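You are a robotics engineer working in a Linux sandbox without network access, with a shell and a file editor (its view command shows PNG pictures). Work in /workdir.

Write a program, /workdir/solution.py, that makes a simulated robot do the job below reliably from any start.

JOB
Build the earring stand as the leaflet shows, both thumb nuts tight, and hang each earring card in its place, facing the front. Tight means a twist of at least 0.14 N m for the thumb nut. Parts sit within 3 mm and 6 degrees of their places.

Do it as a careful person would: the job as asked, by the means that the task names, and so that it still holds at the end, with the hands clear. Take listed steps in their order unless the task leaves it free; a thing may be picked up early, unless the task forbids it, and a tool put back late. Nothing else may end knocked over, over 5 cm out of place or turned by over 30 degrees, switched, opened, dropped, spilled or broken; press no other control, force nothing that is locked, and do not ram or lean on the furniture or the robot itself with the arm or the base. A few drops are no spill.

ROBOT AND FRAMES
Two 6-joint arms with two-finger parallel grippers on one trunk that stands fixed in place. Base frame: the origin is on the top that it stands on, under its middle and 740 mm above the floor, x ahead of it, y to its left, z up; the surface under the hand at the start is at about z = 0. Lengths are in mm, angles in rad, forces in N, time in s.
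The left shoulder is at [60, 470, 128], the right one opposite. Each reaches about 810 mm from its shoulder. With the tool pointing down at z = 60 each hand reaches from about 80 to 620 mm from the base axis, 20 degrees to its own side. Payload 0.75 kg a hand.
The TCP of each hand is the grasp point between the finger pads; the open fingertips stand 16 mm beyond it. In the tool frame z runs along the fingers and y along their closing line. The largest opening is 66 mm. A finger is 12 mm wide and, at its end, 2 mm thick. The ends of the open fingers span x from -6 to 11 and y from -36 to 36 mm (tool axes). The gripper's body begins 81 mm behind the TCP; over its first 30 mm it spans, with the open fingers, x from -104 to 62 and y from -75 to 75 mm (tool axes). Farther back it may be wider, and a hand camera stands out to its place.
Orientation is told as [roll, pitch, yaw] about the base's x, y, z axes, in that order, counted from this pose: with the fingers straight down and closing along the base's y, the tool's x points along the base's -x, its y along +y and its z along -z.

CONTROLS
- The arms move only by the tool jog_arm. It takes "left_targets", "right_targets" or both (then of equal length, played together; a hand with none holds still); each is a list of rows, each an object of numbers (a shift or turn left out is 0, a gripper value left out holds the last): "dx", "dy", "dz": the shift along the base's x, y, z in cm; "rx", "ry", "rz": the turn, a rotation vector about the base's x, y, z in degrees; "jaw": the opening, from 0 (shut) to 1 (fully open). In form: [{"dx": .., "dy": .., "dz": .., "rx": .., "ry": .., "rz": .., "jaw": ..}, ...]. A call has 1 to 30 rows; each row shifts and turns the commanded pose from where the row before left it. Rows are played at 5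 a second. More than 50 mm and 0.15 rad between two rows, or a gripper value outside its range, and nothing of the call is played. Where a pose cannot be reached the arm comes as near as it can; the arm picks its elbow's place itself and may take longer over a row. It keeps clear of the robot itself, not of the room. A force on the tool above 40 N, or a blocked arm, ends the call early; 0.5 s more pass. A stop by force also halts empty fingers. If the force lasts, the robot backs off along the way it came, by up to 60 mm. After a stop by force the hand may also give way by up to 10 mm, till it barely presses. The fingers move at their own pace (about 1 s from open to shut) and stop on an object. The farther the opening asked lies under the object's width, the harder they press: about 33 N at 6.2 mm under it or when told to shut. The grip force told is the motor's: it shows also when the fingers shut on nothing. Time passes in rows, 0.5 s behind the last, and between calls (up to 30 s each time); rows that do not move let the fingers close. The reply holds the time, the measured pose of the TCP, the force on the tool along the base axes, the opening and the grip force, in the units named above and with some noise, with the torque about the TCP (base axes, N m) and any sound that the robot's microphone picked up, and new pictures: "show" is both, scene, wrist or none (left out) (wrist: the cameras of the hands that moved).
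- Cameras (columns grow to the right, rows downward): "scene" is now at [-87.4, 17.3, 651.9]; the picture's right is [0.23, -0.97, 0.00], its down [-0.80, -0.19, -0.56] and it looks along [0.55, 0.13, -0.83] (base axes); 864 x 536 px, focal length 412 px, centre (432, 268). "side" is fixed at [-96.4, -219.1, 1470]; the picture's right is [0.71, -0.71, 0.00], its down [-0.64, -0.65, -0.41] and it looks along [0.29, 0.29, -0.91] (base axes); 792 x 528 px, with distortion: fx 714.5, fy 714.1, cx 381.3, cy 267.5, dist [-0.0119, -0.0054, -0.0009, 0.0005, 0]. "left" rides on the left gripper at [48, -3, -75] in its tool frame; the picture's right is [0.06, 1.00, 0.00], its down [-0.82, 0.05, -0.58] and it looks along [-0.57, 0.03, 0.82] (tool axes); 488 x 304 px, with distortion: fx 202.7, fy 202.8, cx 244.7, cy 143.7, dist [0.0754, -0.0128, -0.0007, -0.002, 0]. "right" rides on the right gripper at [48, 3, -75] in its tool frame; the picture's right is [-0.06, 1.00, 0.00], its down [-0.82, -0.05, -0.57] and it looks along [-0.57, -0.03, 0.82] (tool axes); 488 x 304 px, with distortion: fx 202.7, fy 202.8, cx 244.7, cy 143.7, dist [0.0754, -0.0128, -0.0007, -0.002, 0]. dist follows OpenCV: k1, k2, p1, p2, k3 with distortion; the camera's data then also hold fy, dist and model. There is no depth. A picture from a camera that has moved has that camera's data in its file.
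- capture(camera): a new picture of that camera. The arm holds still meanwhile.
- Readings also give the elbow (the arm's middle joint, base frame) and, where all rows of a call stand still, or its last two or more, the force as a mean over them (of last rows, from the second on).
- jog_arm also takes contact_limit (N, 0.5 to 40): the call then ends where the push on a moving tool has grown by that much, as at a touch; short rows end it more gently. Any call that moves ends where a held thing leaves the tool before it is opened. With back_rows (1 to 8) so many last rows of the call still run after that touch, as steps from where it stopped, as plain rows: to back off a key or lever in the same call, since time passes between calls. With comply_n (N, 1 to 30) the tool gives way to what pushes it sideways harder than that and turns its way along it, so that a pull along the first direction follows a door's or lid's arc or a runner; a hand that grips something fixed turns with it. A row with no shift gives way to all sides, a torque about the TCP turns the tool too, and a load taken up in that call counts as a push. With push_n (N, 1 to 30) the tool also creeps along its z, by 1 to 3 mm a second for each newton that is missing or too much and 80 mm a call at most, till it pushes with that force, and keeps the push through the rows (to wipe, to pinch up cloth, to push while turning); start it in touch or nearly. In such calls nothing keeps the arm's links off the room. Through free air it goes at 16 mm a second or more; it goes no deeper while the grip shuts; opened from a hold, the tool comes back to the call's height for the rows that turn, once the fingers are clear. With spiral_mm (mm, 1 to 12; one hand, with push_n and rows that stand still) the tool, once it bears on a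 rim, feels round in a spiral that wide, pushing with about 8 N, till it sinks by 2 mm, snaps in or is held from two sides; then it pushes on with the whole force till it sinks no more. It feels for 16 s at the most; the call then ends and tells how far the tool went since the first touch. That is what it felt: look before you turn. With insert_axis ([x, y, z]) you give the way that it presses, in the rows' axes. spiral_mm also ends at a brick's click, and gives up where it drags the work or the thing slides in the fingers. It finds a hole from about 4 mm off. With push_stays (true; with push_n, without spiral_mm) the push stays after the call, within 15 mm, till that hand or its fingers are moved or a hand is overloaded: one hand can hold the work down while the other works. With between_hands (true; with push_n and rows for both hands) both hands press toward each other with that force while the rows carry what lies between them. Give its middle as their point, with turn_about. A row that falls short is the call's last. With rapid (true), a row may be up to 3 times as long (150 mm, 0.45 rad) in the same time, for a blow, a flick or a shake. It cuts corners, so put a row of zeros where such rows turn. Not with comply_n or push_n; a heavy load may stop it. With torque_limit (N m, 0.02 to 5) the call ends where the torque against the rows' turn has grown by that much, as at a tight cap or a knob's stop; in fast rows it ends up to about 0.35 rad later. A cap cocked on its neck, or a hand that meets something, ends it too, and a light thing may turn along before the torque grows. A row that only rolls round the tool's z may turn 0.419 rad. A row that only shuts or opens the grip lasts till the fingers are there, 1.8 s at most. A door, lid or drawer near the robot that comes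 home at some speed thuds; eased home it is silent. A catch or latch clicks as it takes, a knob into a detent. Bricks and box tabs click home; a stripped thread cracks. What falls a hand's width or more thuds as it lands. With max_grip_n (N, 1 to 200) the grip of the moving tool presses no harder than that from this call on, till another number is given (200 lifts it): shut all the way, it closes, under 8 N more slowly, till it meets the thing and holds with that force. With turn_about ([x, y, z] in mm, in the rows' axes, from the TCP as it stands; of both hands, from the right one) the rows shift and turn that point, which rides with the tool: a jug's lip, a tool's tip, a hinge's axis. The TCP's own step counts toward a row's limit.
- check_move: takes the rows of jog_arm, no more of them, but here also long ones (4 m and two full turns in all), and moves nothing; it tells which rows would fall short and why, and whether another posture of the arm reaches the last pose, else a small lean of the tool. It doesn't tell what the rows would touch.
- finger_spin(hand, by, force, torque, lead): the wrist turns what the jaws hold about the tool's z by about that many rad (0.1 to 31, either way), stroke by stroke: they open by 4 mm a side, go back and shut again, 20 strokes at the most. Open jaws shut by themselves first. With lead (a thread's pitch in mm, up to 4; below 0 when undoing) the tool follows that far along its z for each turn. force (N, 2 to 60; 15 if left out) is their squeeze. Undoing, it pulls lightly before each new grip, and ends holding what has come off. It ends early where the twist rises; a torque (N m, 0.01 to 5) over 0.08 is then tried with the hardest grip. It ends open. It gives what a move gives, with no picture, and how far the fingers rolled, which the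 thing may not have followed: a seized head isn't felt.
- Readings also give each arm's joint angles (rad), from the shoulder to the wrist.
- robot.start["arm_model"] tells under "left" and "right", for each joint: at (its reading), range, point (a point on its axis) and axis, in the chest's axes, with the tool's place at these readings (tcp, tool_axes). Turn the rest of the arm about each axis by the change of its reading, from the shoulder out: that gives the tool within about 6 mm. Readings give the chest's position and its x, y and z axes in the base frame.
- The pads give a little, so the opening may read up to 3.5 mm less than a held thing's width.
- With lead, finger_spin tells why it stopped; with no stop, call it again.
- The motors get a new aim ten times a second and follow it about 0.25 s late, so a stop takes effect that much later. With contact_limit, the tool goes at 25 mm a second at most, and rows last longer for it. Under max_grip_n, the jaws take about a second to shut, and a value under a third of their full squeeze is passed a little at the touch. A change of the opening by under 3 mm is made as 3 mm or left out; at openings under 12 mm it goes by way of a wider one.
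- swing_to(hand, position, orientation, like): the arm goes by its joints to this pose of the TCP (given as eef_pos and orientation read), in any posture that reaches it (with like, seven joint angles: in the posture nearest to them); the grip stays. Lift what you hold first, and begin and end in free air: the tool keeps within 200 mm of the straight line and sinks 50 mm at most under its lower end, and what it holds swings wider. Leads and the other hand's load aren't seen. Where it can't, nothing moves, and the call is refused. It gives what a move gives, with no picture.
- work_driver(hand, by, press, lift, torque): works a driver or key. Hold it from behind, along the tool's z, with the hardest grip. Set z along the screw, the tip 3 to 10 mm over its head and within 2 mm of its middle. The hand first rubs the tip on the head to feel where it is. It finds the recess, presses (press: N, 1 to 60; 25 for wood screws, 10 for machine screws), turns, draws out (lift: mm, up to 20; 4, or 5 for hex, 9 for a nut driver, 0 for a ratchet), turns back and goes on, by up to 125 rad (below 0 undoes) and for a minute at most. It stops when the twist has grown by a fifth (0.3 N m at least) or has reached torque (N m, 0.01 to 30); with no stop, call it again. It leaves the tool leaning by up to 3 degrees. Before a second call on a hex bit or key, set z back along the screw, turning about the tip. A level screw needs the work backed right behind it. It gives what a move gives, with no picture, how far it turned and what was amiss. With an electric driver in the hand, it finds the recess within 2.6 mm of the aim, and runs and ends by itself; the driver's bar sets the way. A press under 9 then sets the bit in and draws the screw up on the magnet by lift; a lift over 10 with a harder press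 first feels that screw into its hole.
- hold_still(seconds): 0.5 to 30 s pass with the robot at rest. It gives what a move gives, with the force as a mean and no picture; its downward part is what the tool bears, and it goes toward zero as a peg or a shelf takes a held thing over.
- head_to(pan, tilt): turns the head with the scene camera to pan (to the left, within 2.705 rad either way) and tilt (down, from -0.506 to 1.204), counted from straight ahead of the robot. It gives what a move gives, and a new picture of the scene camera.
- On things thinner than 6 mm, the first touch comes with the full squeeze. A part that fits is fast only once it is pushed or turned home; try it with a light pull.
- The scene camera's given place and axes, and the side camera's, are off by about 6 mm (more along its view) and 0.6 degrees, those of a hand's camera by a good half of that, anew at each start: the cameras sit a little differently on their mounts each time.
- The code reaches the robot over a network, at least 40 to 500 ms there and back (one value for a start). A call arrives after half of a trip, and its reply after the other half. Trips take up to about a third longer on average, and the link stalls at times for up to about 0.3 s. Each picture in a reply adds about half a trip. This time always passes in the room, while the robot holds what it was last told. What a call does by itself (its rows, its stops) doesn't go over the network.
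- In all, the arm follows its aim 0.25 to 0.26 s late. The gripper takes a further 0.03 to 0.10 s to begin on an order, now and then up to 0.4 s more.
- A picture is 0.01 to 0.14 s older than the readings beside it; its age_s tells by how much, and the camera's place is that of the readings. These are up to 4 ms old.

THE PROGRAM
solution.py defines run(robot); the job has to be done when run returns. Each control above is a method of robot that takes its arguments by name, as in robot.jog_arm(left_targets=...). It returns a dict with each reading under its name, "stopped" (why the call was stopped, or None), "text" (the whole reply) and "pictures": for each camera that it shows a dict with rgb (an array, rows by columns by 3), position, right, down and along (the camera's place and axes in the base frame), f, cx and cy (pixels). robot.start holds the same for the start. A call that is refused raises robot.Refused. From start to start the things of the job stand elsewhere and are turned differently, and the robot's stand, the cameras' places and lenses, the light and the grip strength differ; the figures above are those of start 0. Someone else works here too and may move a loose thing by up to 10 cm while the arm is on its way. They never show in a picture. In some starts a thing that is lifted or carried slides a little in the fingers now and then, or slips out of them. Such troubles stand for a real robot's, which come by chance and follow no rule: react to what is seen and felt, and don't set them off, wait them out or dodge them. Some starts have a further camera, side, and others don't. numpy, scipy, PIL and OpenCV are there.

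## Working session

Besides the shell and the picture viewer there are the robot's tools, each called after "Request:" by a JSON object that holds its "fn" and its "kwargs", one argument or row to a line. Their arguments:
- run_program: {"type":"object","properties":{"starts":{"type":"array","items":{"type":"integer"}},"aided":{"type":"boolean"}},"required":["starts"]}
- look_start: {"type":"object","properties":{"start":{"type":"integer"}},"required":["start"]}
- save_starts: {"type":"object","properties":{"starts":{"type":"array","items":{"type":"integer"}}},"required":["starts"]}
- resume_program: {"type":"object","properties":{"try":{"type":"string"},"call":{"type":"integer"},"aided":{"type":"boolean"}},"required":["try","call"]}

Start 0 reads:
time: 0.0
left_eef_pos: [306.4, 353.9, 287.3]
left_orientation: [0.009, 0.015, -0.002]
left_force: [-0.2, 0.4, -0.3]
left_torque: [0.02, -0.06, -0.05]
left_grip_width: 65.9
left_finger_force: 0.2
left_joint angles: [0.442, -0.258, 0.0, 1.649, -0.002, 1.77, 0.44]
left_elbow: [43.1, 478.2, 433.1]
right_eef_pos: [400.6, -593.9, 196.5]
right_orientation: [0.007, 0.026, -0.005]
right_force: [-0.3, -0.4, -0.1]
right_torque: [-0.01, 0.0, -0.01]
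right_grip_width: 65.9
right_finger_force: 0.0
right_joint angles: [-0.347, 0.033, 0.0, 1.637, -0.002, 1.499, -0.344]
right_elbow: [124.9, -493.9, 425.9]
chest position: [-0.1, 0.1, 128.0]
chest axes: [[1.0, 0.0, 0.0], [0.0, 1.0, 0.0], [0.0, 0.0, 1.0]]
head pan, tilt: [0.234, 0.972]
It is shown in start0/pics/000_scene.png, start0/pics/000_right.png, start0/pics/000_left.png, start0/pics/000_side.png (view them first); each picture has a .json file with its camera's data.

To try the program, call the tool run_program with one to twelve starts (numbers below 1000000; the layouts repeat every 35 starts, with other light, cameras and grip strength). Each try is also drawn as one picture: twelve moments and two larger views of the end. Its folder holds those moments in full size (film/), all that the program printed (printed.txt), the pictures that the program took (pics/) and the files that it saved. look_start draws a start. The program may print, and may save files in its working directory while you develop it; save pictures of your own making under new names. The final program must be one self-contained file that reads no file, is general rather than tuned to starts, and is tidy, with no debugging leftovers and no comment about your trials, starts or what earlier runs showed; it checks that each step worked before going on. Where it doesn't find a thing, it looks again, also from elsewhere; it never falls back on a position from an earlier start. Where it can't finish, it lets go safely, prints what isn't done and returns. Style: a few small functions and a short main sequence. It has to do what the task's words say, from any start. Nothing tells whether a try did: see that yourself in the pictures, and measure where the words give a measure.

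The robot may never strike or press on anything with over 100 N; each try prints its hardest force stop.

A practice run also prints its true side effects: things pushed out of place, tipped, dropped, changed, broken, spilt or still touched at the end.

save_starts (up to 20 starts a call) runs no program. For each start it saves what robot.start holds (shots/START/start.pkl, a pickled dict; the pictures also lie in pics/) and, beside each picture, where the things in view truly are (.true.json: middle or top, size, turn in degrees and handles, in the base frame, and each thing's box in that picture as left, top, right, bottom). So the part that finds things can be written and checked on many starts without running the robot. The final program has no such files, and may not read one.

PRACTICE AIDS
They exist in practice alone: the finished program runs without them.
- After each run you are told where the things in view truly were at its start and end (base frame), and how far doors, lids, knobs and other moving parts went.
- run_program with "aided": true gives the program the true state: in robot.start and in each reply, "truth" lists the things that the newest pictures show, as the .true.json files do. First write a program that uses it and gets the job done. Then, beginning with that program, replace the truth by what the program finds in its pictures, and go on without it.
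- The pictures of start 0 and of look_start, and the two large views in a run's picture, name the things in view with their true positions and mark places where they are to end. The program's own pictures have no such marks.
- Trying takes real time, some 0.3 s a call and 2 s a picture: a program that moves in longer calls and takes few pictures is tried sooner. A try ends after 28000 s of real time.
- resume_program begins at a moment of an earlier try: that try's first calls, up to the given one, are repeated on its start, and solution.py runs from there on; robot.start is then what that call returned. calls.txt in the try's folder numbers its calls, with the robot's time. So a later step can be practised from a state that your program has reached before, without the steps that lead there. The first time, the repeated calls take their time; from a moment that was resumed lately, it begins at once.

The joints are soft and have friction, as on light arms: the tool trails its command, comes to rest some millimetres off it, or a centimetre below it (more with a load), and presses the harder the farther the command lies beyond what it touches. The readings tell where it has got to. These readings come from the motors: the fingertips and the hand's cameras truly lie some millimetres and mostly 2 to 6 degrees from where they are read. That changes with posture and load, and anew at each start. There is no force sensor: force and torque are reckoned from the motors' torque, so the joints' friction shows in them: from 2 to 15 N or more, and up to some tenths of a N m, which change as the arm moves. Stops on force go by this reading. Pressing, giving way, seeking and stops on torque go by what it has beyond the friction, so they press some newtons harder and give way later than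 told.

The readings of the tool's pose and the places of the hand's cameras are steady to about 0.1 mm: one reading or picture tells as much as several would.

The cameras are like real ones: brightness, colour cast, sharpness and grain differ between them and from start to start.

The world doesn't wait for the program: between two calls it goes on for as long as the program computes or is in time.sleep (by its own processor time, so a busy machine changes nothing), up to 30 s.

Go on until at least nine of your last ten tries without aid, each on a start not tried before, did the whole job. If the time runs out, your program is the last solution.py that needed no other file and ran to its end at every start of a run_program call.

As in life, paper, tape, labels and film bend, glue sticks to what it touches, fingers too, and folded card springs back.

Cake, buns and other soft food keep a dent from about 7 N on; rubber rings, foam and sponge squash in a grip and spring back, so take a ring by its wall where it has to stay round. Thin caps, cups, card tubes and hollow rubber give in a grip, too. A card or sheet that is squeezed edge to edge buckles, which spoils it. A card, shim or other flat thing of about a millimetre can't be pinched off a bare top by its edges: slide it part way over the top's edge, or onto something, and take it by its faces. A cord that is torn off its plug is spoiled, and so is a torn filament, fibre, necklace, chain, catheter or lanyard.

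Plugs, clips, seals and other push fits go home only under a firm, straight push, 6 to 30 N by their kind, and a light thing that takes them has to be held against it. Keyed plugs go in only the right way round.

```bash
cd /workdir; ls -laR . | head -50; for f in start0/pics/*.json; do echo $f; cat $f; echo; done; nproc; free -g; python3 -V
```

```text
.:
total 16
drwxr-xr-x  4 agent agent 4096 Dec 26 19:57 .
drwxr-xr-x 22 root  root  4096 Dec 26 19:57 ..
drwxr-xr-x  2 agent agent 4096 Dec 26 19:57 pics
drwxr-xr-x  3 agent agent 4096 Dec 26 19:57 start0

./pics:
total 8
drwxr-xr-x 2 agent agent 4096 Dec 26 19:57 .
drwxr-xr-x 4 agent agent 4096 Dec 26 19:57 ..

./start0:
total 12
drwxr-xr-x 3 agent agent 4096 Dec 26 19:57 .
drwxr-xr-x 4 agent agent 4096 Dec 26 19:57 ..
drwxr-xr-x 2 agent agent 4096 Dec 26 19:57 pics

./start0/pics:
total 1848
drwxr-xr-x 2 agent agent   4096 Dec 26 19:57 .
drwxr-xr-x 3 agent agent   4096 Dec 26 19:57 ..
-rw-r--r-- 1 agent agent    274 Jan  1  1970 000_left.json
-rw-r--r-- 1 agent agent 243899 Jan  1  1970 000_left.png
-rw-r--r-- 1 agent agent    275 Jan  1  1970 000_right.json
-rw-r--r-- 1 agent agent 219094 Jan  1  1970 000_right.png
-rw-r--r-- 1 agent agent    193 Jan  1  1970 000_scene.json
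-rw-r--r-- 1 agent agent 684291 Jan  1  1970 000_scene.png
-rw-r--r-- 1 agent agent    275 Jan  1  1970 000_side.json
-rw-r--r-- 1 agent agent 711697 Jan  1  1970 000_side.png
start0/pics/000_left.json
{"position": [259.5, 349.0, 361.3], "right": [-0.0587, 0.9982, 0.0097], "down": [0.8258, 0.0431, 0.5623], "along": [0.5608, 0.0409, -0.8269], "f": 202.7, "cx": 244.7, "cy": 143.7, "fy": 202.8, "dist": [0.0754, -0.0128, -0.0007, -0.002, 0], "model": "radial", "age_s": 0.051}
start0/pics/000_right.json
{"position": [355.2, -591.3, 271.8], "right": [0.0645, 0.9979, 0.0058], "down": [0.8315, -0.057, 0.5526], "along": [0.5518, -0.0309, -0.8334], "f": 202.7, "cx": 244.7, "cy": 143.7, "fy": 202.8, "dist": [0.0754, -0.0128, -0.0007, -0.002, 0], "model": "radial", "age_s": 0.022}
start0/pics/000_scene.json
{"position": [-87.4, 17.3, 651.9], "right": [0.2316, -0.9728, 0.0], "down": [-0.8035, -0.1913, -0.5637], "along": [0.5484, 0.1305, -0.826], "f": 412.1, "cx": 432.0, "cy": 268.0, "age_s": 0.038}
start0/pics/000_side.json
{"position": [-96.4, -219.1, 1470.0], "right": [0.709, -0.7052, 0.0], "down": [-0.6433, -0.6467, -0.4097], "along": [0.289, 0.2905, -0.9122], "f": 714.5, "cx": 381.3, "cy": 267.5, "fy": 714.1, "dist": [-0.0119, -0.0054, -0.0009, 0.0005, 0], "model": "radial", "age_s": 0.038}
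2
               total        used        free      shared  buff/cache   available
Mem:               3           0           3           0           0           3
Swap:              0           0           0
Python 3.13.15
```

View /workdir/start0/pics/000_scene.png

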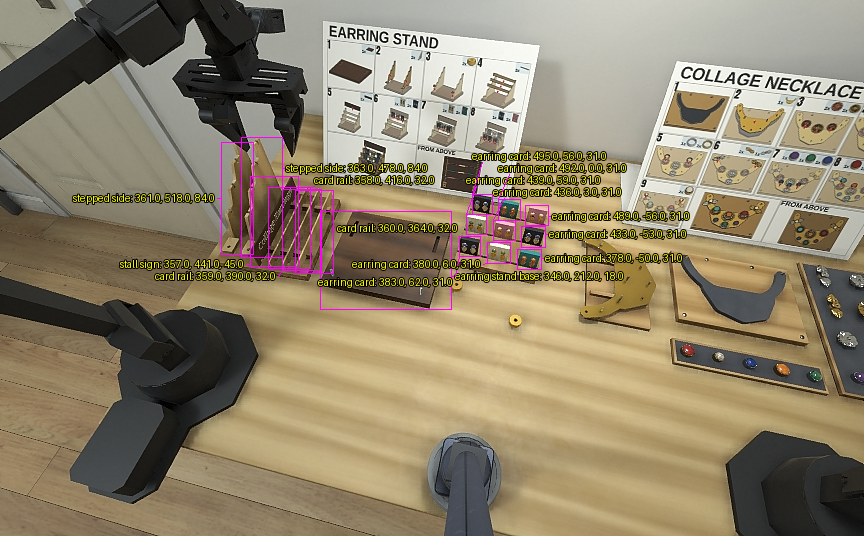

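View /workdir/start0/pics/000_right.png

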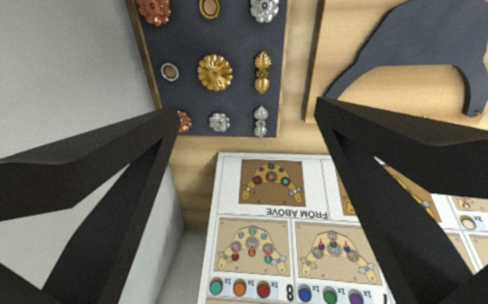

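View /workdir/start0/pics/000_left.png

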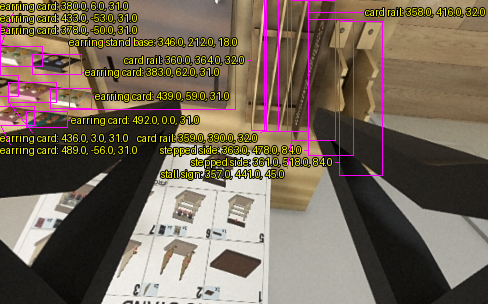

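View /workdir/start0/pics/000_side.png

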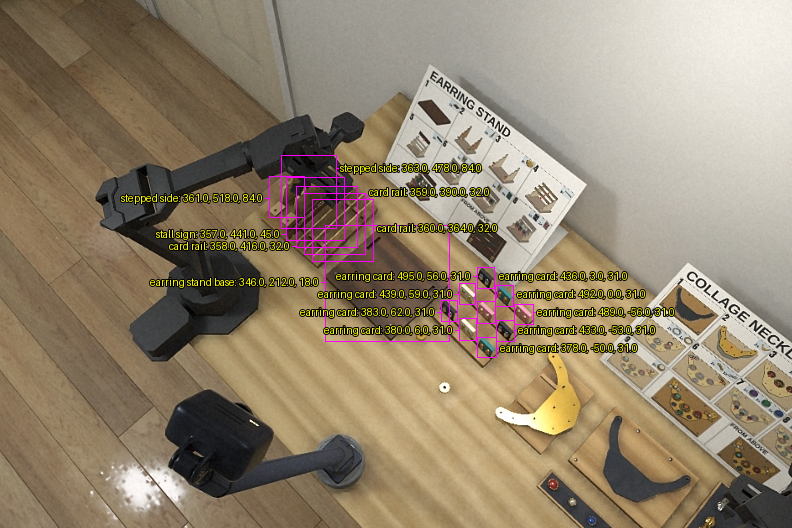

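Request:
{"fn": "save_starts", "kwargs": {
  "starts": [0,1,2,3,4,5,6,7,8,9,10,11,12,13,14,15,16,17,18,19]
}}

```text
shots/0: start.pkl, pics/000_scene.true.json, pics/000_right.true.json, pics/000_left.true.json, pics/000_side.true.json
shots/1: start.pkl, pics/000_scene.true.json, pics/000_right.true.json, pics/000_left.true.json, pics/000_side.true.json
shots/2: start.pkl, pics/000_scene.true.json, pics/000_right.true.json, pics/000_left.true.json, pics/000_side.true.json
shots/3: start.pkl, pics/000_scene.true.json, pics/000_right.true.json, pics/000_left.true.json, pics/000_side.true.json
shots/4: start.pkl, pics/000_scene.true.json, pics/000_right.true.json, pics/000_left.true.json, pics/000_side.true.json
shots/5: start.pkl, pics/000_scene.true.json, pics/000_right.true.json, pics/000_left.true.json, pics/000_side.true.json
shots/6: start.pkl, pics/000_scene.true.json, pics/000_right.true.json, pics/000_left.true.json, pics/000_side.true.json
shots/7: start.pkl, pics/000_scene.true.json, pics/000_right.true.json, pics/000_left.true.json, pics/000_side.true.json
shots/8: start.pkl, pics/000_scene.true.json, pics/000_right.true.json, pics/000_left.true.json, pics/000_side.true.json
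shots/9: start.pkl, pics/000_scene.true.json, pics/000_right.true.json, pics/000_left.true.json, pics/000_side.true.json
shots/10: start.pkl, pics/000_scene.true.json, pics/000_right.true.json, pics/000_left.true.json, pics/000_side.true.json
shots/11: start.pkl, pics/000_scene.true.json, pics/000_right.true.json, pics/000_left.true.json, pics/000_side.true.json
shots/12: start.pkl, pics/000_scene.true.json, pics/000_right.true.json, pics/000_left.true.json, pics/000_side.true.json
shots/13: start.pkl, pics/000_scene.true.json, pics/000_right.true.json, pics/000_left.true.json, pics/000_side.true.json
shots/14: start.pkl, pics/000_scene.true.json, pics/000_right.true.json, pics/000_left.true.json, pics/000_side.true.json
shots/15: start.pkl, pics/000_scene.true.json, pics/000_right.true.json, pics/000_left.true.json, pics/000_side.true.json
shots/16: start.pkl, pics/000_scene.true.json, pics/000_right.true.json, pics/000_left.true.json, pics/000_side.true.json
shots/17: start.pkl, pics/000_scene.true.json, pics/000_right.true.json, pics/000_left.true.json, pics/000_side.true.json
shots/18: start.pkl, pics/000_scene.true.json, pics/000_right.true.json, pics/000_left.true.json, pics/000_side.true.json
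shots/19: start.pkl, pics/000_scene.true.json, pics/000_right.true.json, pics/000_left.true.json, pics/000_side.true.json
```

```bash
cd /workdir; ls -la shots/0 shots/0/pics; cat shots/0/pics/000_scene.true.json; echo; python3 -c "
import pickle
d=pickle.load(open('shots/0/start.pkl','rb'))
for k,v in d.items():
    if k=='pictures':
        for c,p in v.items(): print(c,{a:(b.shape if hasattr(b,'shape') and a=='rgb' else b) for a,b in p.items()})
    else: print(k,v)
"; pip list 2>/dev/null
```

```text
shots/0:
total 3472
drwxr-xr-x  3 agent agent    4096 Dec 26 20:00 .
drwxr-xr-x 22 agent agent    4096 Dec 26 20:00 ..
drwxr-xr-x  2 agent agent    4096 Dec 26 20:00 pics
-rw-r--r--  1 agent agent 3539366 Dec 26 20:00 start.pkl

shots/0/pics:
total 1868
drwxr-xr-x 2 agent agent   4096 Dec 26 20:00 .
drwxr-xr-x 3 agent agent   4096 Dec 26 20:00 ..
-rw-r--r-- 1 agent agent    274 Jan  1  1970 000_left.json
-rw-r--r-- 1 agent agent 232322 Jan  1  1970 000_left.png
-rw-r--r-- 1 agent agent   2628 Jan  1  1970 000_left.true.json
-rw-r--r-- 1 agent agent    275 Jan  1  1970 000_right.json
-rw-r--r-- 1 agent agent 230910 Jan  1  1970 000_right.png
-rw-r--r-- 1 agent agent   2225 Jan  1  1970 000_right.true.json
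-rw-r--r-- 1 agent agent    193 Jan  1  1970 000_scene.json
-rw-r--r-- 1 agent agent 681489 Jan  1  1970 000_scene.png
-rw-r--r-- 1 agent agent   2689 Jan  1  1970 000_scene.true.json
-rw-r--r-- 1 agent agent    275 Jan  1  1970 000_side.json
-rw-r--r-- 1 agent agent 717896 Jan  1  1970 000_side.png
-rw-r--r-- 1 agent agent   2689 Jan  1  1970 000_side.true.json
{"time_s": 0.0, "things": [{"name": "earring stand base", "centre": [346.0, 212.0, 18.0], "size": [208.0, 180.0, 35.0], "yaw": -90.0, "tilt": 0, "foot_top_z": [0.0, 35.0], "box": [320, 211, 451, 309]}, {"name": "stepped side", "centre": [361.0, 518.0, 84.0], "size": [22.0, 170.0, 156.0], "yaw": -87.0, "tilt": 0, "foot_top_z": [6.0, 162.0], "box": [221, 142, 253, 254]}, {"name": "stepped side", "centre": [363.0, 478.0, 84.0], "size": [22.0, 170.0, 156.0], "yaw": -87.0, "tilt": 0, "foot_top_z": [6.0, 162.0], "box": [241, 137, 282, 257]}, {"name": "card rail", "centre": [360.0, 364.0, 32.0], "size": [196.0, 3.0, 20.0], "yaw": 3.0, "tilt": 0, "foot_top_z": [22.0, 42.0], "box": [295, 190, 333, 273]}, {"name": "card rail", "centre": [359.0, 390.0, 32.0], "size": [196.0, 3.0, 20.0], "yaw": 3.0, "tilt": 0, "foot_top_z": [22.0, 42.0], "box": [282, 189, 321, 270]}, {"name": "card rail", "centre": [358.0, 416.0, 32.0], "size": [196.0, 3.0, 20.0], "yaw": 3.0, "tilt": 0, "foot_top_z": [22.0, 42.0], "box": [268, 187, 310, 268]}, {"name": "stall sign", "centre": [357.0, 441.0, 45.0], "size": [196.0, 3.0, 46.0], "yaw": 3.0, "tilt": 0, "foot_top_z": [22.0, 68.0], "box": [250, 176, 298, 266]}, {"name": "earring card", "centre": [436.0, 3.0, 31.0], "size": [36.0, 12.0, 50.0], "yaw": -93.0, "tilt": 2, "foot_top_z": [6.0, 56.0], "box": [493, 220, 515, 240]}, {"name": "earring card", "centre": [383.0, 62.0, 31.0], "size": [36.0, 12.0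, 50.0], "yaw": -93.0, "tilt": 2, "foot_top_z": [6.0, 56.0], "box": [459, 236, 480, 256]}, {"name": "earring card", "centre": [489.0, -56.0, 31.0], "size": [36.0, 12.0, 50.0], "yaw": -93.0, "tilt": 2, "foot_top_z": [6.0, 56.0], "box": [525, 205, 548, 225]}, {"name": "earring card", "centre": [378.0, -50.0, 31.0], "size": [36.0, 12.0, 50.0], "yaw": -93.0, "tilt": 2, "foot_top_z": [6.0, 56.0], "box": [517, 249, 541, 269]}, {"name": "earring card", "centre": [439.0, 59.0, 31.0], "size": [36.0, 12.0, 50.0], "yaw": -93.0, "tilt": 2, "foot_top_z": [6.0, 56.0], "box": [466, 214, 486, 234]}, {"name": "earring card", "centre": [492.0, 0.0, 31.0], "size": [36.0, 12.0, 50.0], "yaw": -93.0, "tilt": 2, "foot_top_z": [6.0, 56.0], "box": [498, 199, 520, 220]}, {"name": "earring card", "centre": [433.0, -53.0, 31.0], "size": [36.0, 12.0, 50.0], "yaw": -93.0, "tilt": 2, "foot_top_z": [6.0, 56.0], "box": [521, 226, 545, 247]}, {"name": "earring card", "centre": [380.0, 6.0, 31.0], "size": [36.0, 12.0, 50.0], "yaw": -93.0, "tilt": 2, "foot_top_z": [6.0, 56.0], "box": [487, 242, 510, 263]}, {"name": "earring card", "centre": [495.0, 56.0, 31.0], "size": [36.0, 12.0, 50.0], "yaw": -93.0, "tilt": 2, "foot_top_z": [6.0, 56.0], "box": [472, 194, 492, 214]}]}
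stopped None
text time: 0.0
left_eef_pos: [306.4, 353.9, 287.3]
left_orientation: [0.009, 0.015, -0.002]
left_force: [-0.2, 0.4, -0.3]
left_torque: [0.02, -0.06, -0.05]
left_grip_width: 65.9
left_finger_force: 0.2
left_joint angles: [0.442, -0.258, 0.0, 1.649, -0.002, 1.77, 0.44]
left_elbow: [43.1, 478.2, 433.1]
right_eef_pos: [400.6, -593.9, 196.5]
right_orientation: [0.007, 0.026, -0.005]
right_force: [-0.3, -0.4, -0.1]
right_torque: [-0.01, 0.0, -0.01]
right_grip_width: 65.9
right_finger_force: 0.0
right_joint angles: [-0.347, 0.033, 0.0, 1.637, -0.002, 1.499, -0.344]
right_elbow: [124.9, -493.9, 425.9]
chest position: [-0.1, 0.1, 128.0]
chest axes: [[1.0, 0.0, 0.0], [0.0, 1.0, 0.0], [0.0, 0.0, 1.0]]
head pan, tilt: [0.234, 0.972]
time 0.0
left_eef_pos [306.4, 353.9, 287.3]
left_orientation [0.009, 0.015, -0.002]
left_force [-0.2, 0.4, -0.3]
left_torque [0.02, -0.06, -0.05]
left_grip_width 65.9
left_finger_force 0.2
left_joint angles [0.442, -0.258, 0.0, 1.649, -0.002, 1.77, 0.44]
left_elbow [43.1, 478.2, 433.1]
right_eef_pos [400.6, -593.9, 196.5]
right_orientation [0.007, 0.026, -0.005]
right_force [-0.3, -0.4, -0.1]
right_torque [-0.01, 0.0, -0.01]
right_grip_width 65.9
right_finger_force 0.0
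right_joint angles [-0.347, 0.033, 0.0, 1.637, -0.002, 1.499, -0.344]
right_elbow [124.9, -493.9, 425.9]
chest position [-0.1, 0.1, 128.0]
chest axes [[1.0, 0.0, 0.0], [0.0, 1.0, 0.0], [0.0, 0.0, 1.0]]
head pan, tilt [0.234, 0.972]
scene {'position': array([-87.4,  17.3, 651.9]), 'right': array([ 0.2316, -0.9728,  0.    ]), 'down': array([-0.8035, -0.1913, -0.5637]), 'along': array([ 0.5484,  0.1305, -0.826 ]), 'f': 412.1, 'cx': 432.0, 'cy': 268.0, 'age_s': 0.038, 'rgb': (536, 864, 3)}
right {'position': array([ 355.2, -591.3,  271.8]), 'right': array([0.0645, 0.9979, 0.0058]), 'down': array([ 0.8315, -0.057 ,  0.5526]), 'along': array([ 0.5518, -0.0309, -0.8334]), 'f': 202.7, 'cx': 244.7, 'cy': 143.7, 'fy': 202.8, 'dist': array([ 0.0754, -0.0128, -0.0007, -0.002 ,  0.    ]), 'model': 'radial', 'age_s': 0.022, 'rgb': (304, 488, 3)}
left {'position': array([259.5, 349. , 361.3]), 'right': array([-0.0587,  0.9982,  0.0097]), 'down': array([0.8258, 0.0431, 0.5623]), 'along': array([ 0.5608,  0.0409, -0.8269]), 'f': 202.7, 'cx': 244.7, 'cy': 143.7, 'fy': 202.8, 'dist': array([ 0.0754, -0.0128, -0.0007, -0.002 ,  0.    ]), 'model': 'radial', 'age_s': 0.051, 'rgb': (304, 488, 3)}
side {'position': array([ -96.4, -219.1, 1470. ]), 'right': array([ 0.709 , -0.7052,  0.    ]), 'down': array([-0.6433, -0.6467, -0.4097]), 'along': array([ 0.289 ,  0.2905, -0.9122]), 'f': 714.5, 'cx': 381.3, 'cy': 267.5, 'fy': 714.1, 'dist': array([-0.0119, -0.0054, -0.0009,  0.0005,  0.    ]), 'model': 'radial', 'age_s': 0.038, 'rgb': (528, 792, 3)}
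arm_model {'left': {'at': [0.44174, -0.25831, 0.0, 1.64916, -0.00105, 1.76924, 0.43982], 'range': [[-3.05433, 3.05433], [-1.81514, 1.22173], [0.0, 0.0], [0.03491, 3.10669], [-3.05433, 3.05433], [-1.8326, 2.19911], [-3.05433, 3.05433]], 'point': [[60.0, 470.0, -48.0], [60.0, 470.0, 0.0], [60.0, 470.0, 0.0], [42.8, 478.1, 305.3], [220.7, 394.0, 341.1], [309.6, 351.9, 359.0], [307.9, 352.9, 254.2]], 'axis': [[0.0, 0.0, -1.0], [0.4276, 0.904, 0.0], [0.0, 0.0, 0.0], [0.4276, 0.904, 0.0], [-0.8894, 0.4207, -0.1789], [0.4274, 0.904, 0.001], [0.0164, -0.0089, 0.9998]], 'slides': [False, False, False, False, False, False, False], 'tcp': [306.4, 353.7, 159.2], 'tool_axes': [[-0.9999, 0.001, 0.0156], [0.0011, 1.0, 0.0088], [-0.0156, 0.0088, -0.9998]]}, 'right': {'at': [-0.34802, 0.03281, 0.0, 1.63747, -0.00175, 1.49959, -0.34383], 'range': [[-3.05433, 3.05433], [-1.81514, 1.22173], [0.0, 0.0], [0.03491, 3.10669], [-3.05433, 3.05433], [-1.8326, 2.19911], [-3.05433, 3.05433]], 'point': [[60.0, -470.0, -48.0], [60.0, -470.0, 0.0], [60.0, -470.0, 0.0], [125.2, -493.6, 297.9], [312.3, -561.5, 278.1], [405.8, -595.5, 268.1], [403.0, -594.6, 163.4]], 'axis': [[0.0, 0.0, 1.0], [0.341, 0.9401, 0.0], [0.0, 0.0, 0.0], [0.341, 0.9401, 0.0], [0.9354, -0.3393, -0.0993], [0.3409, 0.9401, -0.0018], [-0.0271, 0.0079, -0.9996]], 'slides': [False, False, False, False, False, False, False], 'tcp': [400.5, -593.9, 68.5], 'tool_axes': [[-0.9996, 0.0046, 0.0264], [0.0048, 1.0, 0.0078], [-0.0264, 0.0079, -0.9996]]}}
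```

Request:
{"fn": "save_starts", "kwargs": {
  "starts": [20,21,22,23,24,25,26,27,28,29,30,31,32,33,34]
}}

```text
shots/20: start.pkl, pics/000_scene.true.json, pics/000_right.true.json, pics/000_left.true.json, pics/000_side.true.json
shots/21: start.pkl, pics/000_scene.true.json, pics/000_right.true.json, pics/000_left.true.json, pics/000_side.true.json
shots/22: start.pkl, pics/000_scene.true.json, pics/000_right.true.json, pics/000_left.true.json, pics/000_side.true.json
shots/23: start.pkl, pics/000_scene.true.json, pics/000_right.true.json, pics/000_left.true.json, pics/000_side.true.json
shots/24: start.pkl, pics/000_scene.true.json, pics/000_right.true.json, pics/000_left.true.json, pics/000_side.true.json
shots/25: start.pkl, pics/000_scene.true.json, pics/000_right.true.json, pics/000_left.true.json, pics/000_side.true.json
shots/26: start.pkl, pics/000_scene.true.json, pics/000_right.true.json, pics/000_left.true.json, pics/000_side.true.json
shots/27: start.pkl, pics/000_scene.true.json, pics/000_right.true.json, pics/000_left.true.json, pics/000_side.true.json
shots/28: start.pkl, pics/000_scene.true.json, pics/000_right.true.json, pics/000_left.true.json, pics/000_side.true.json
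shots/29: start.pkl, pics/000_scene.true.json, pics/000_right.true.json, pics/000_left.true.json, pics/000_side.true.json
shots/30: start.pkl, pics/000_scene.true.json, pics/000_right.true.json, pics/000_left.true.json, pics/000_side.true.json
shots/31: start.pkl, pics/000_scene.true.json, pics/000_right.true.json, pics/000_left.true.json, pics/000_side.true.json
shots/32: start.pkl, pics/000_scene.true.json, pics/000_right.true.json, pics/000_left.true.json, pics/000_side.true.json
shots/33: start.pkl, pics/000_scene.true.json, pics/000_right.true.json, pics/000_left.true.json, pics/000_side.true.json
shots/34: start.pkl, pics/000_scene.true.json, pics/000_right.true.json, pics/000_left.true.json, pics/000_side.true.json
```

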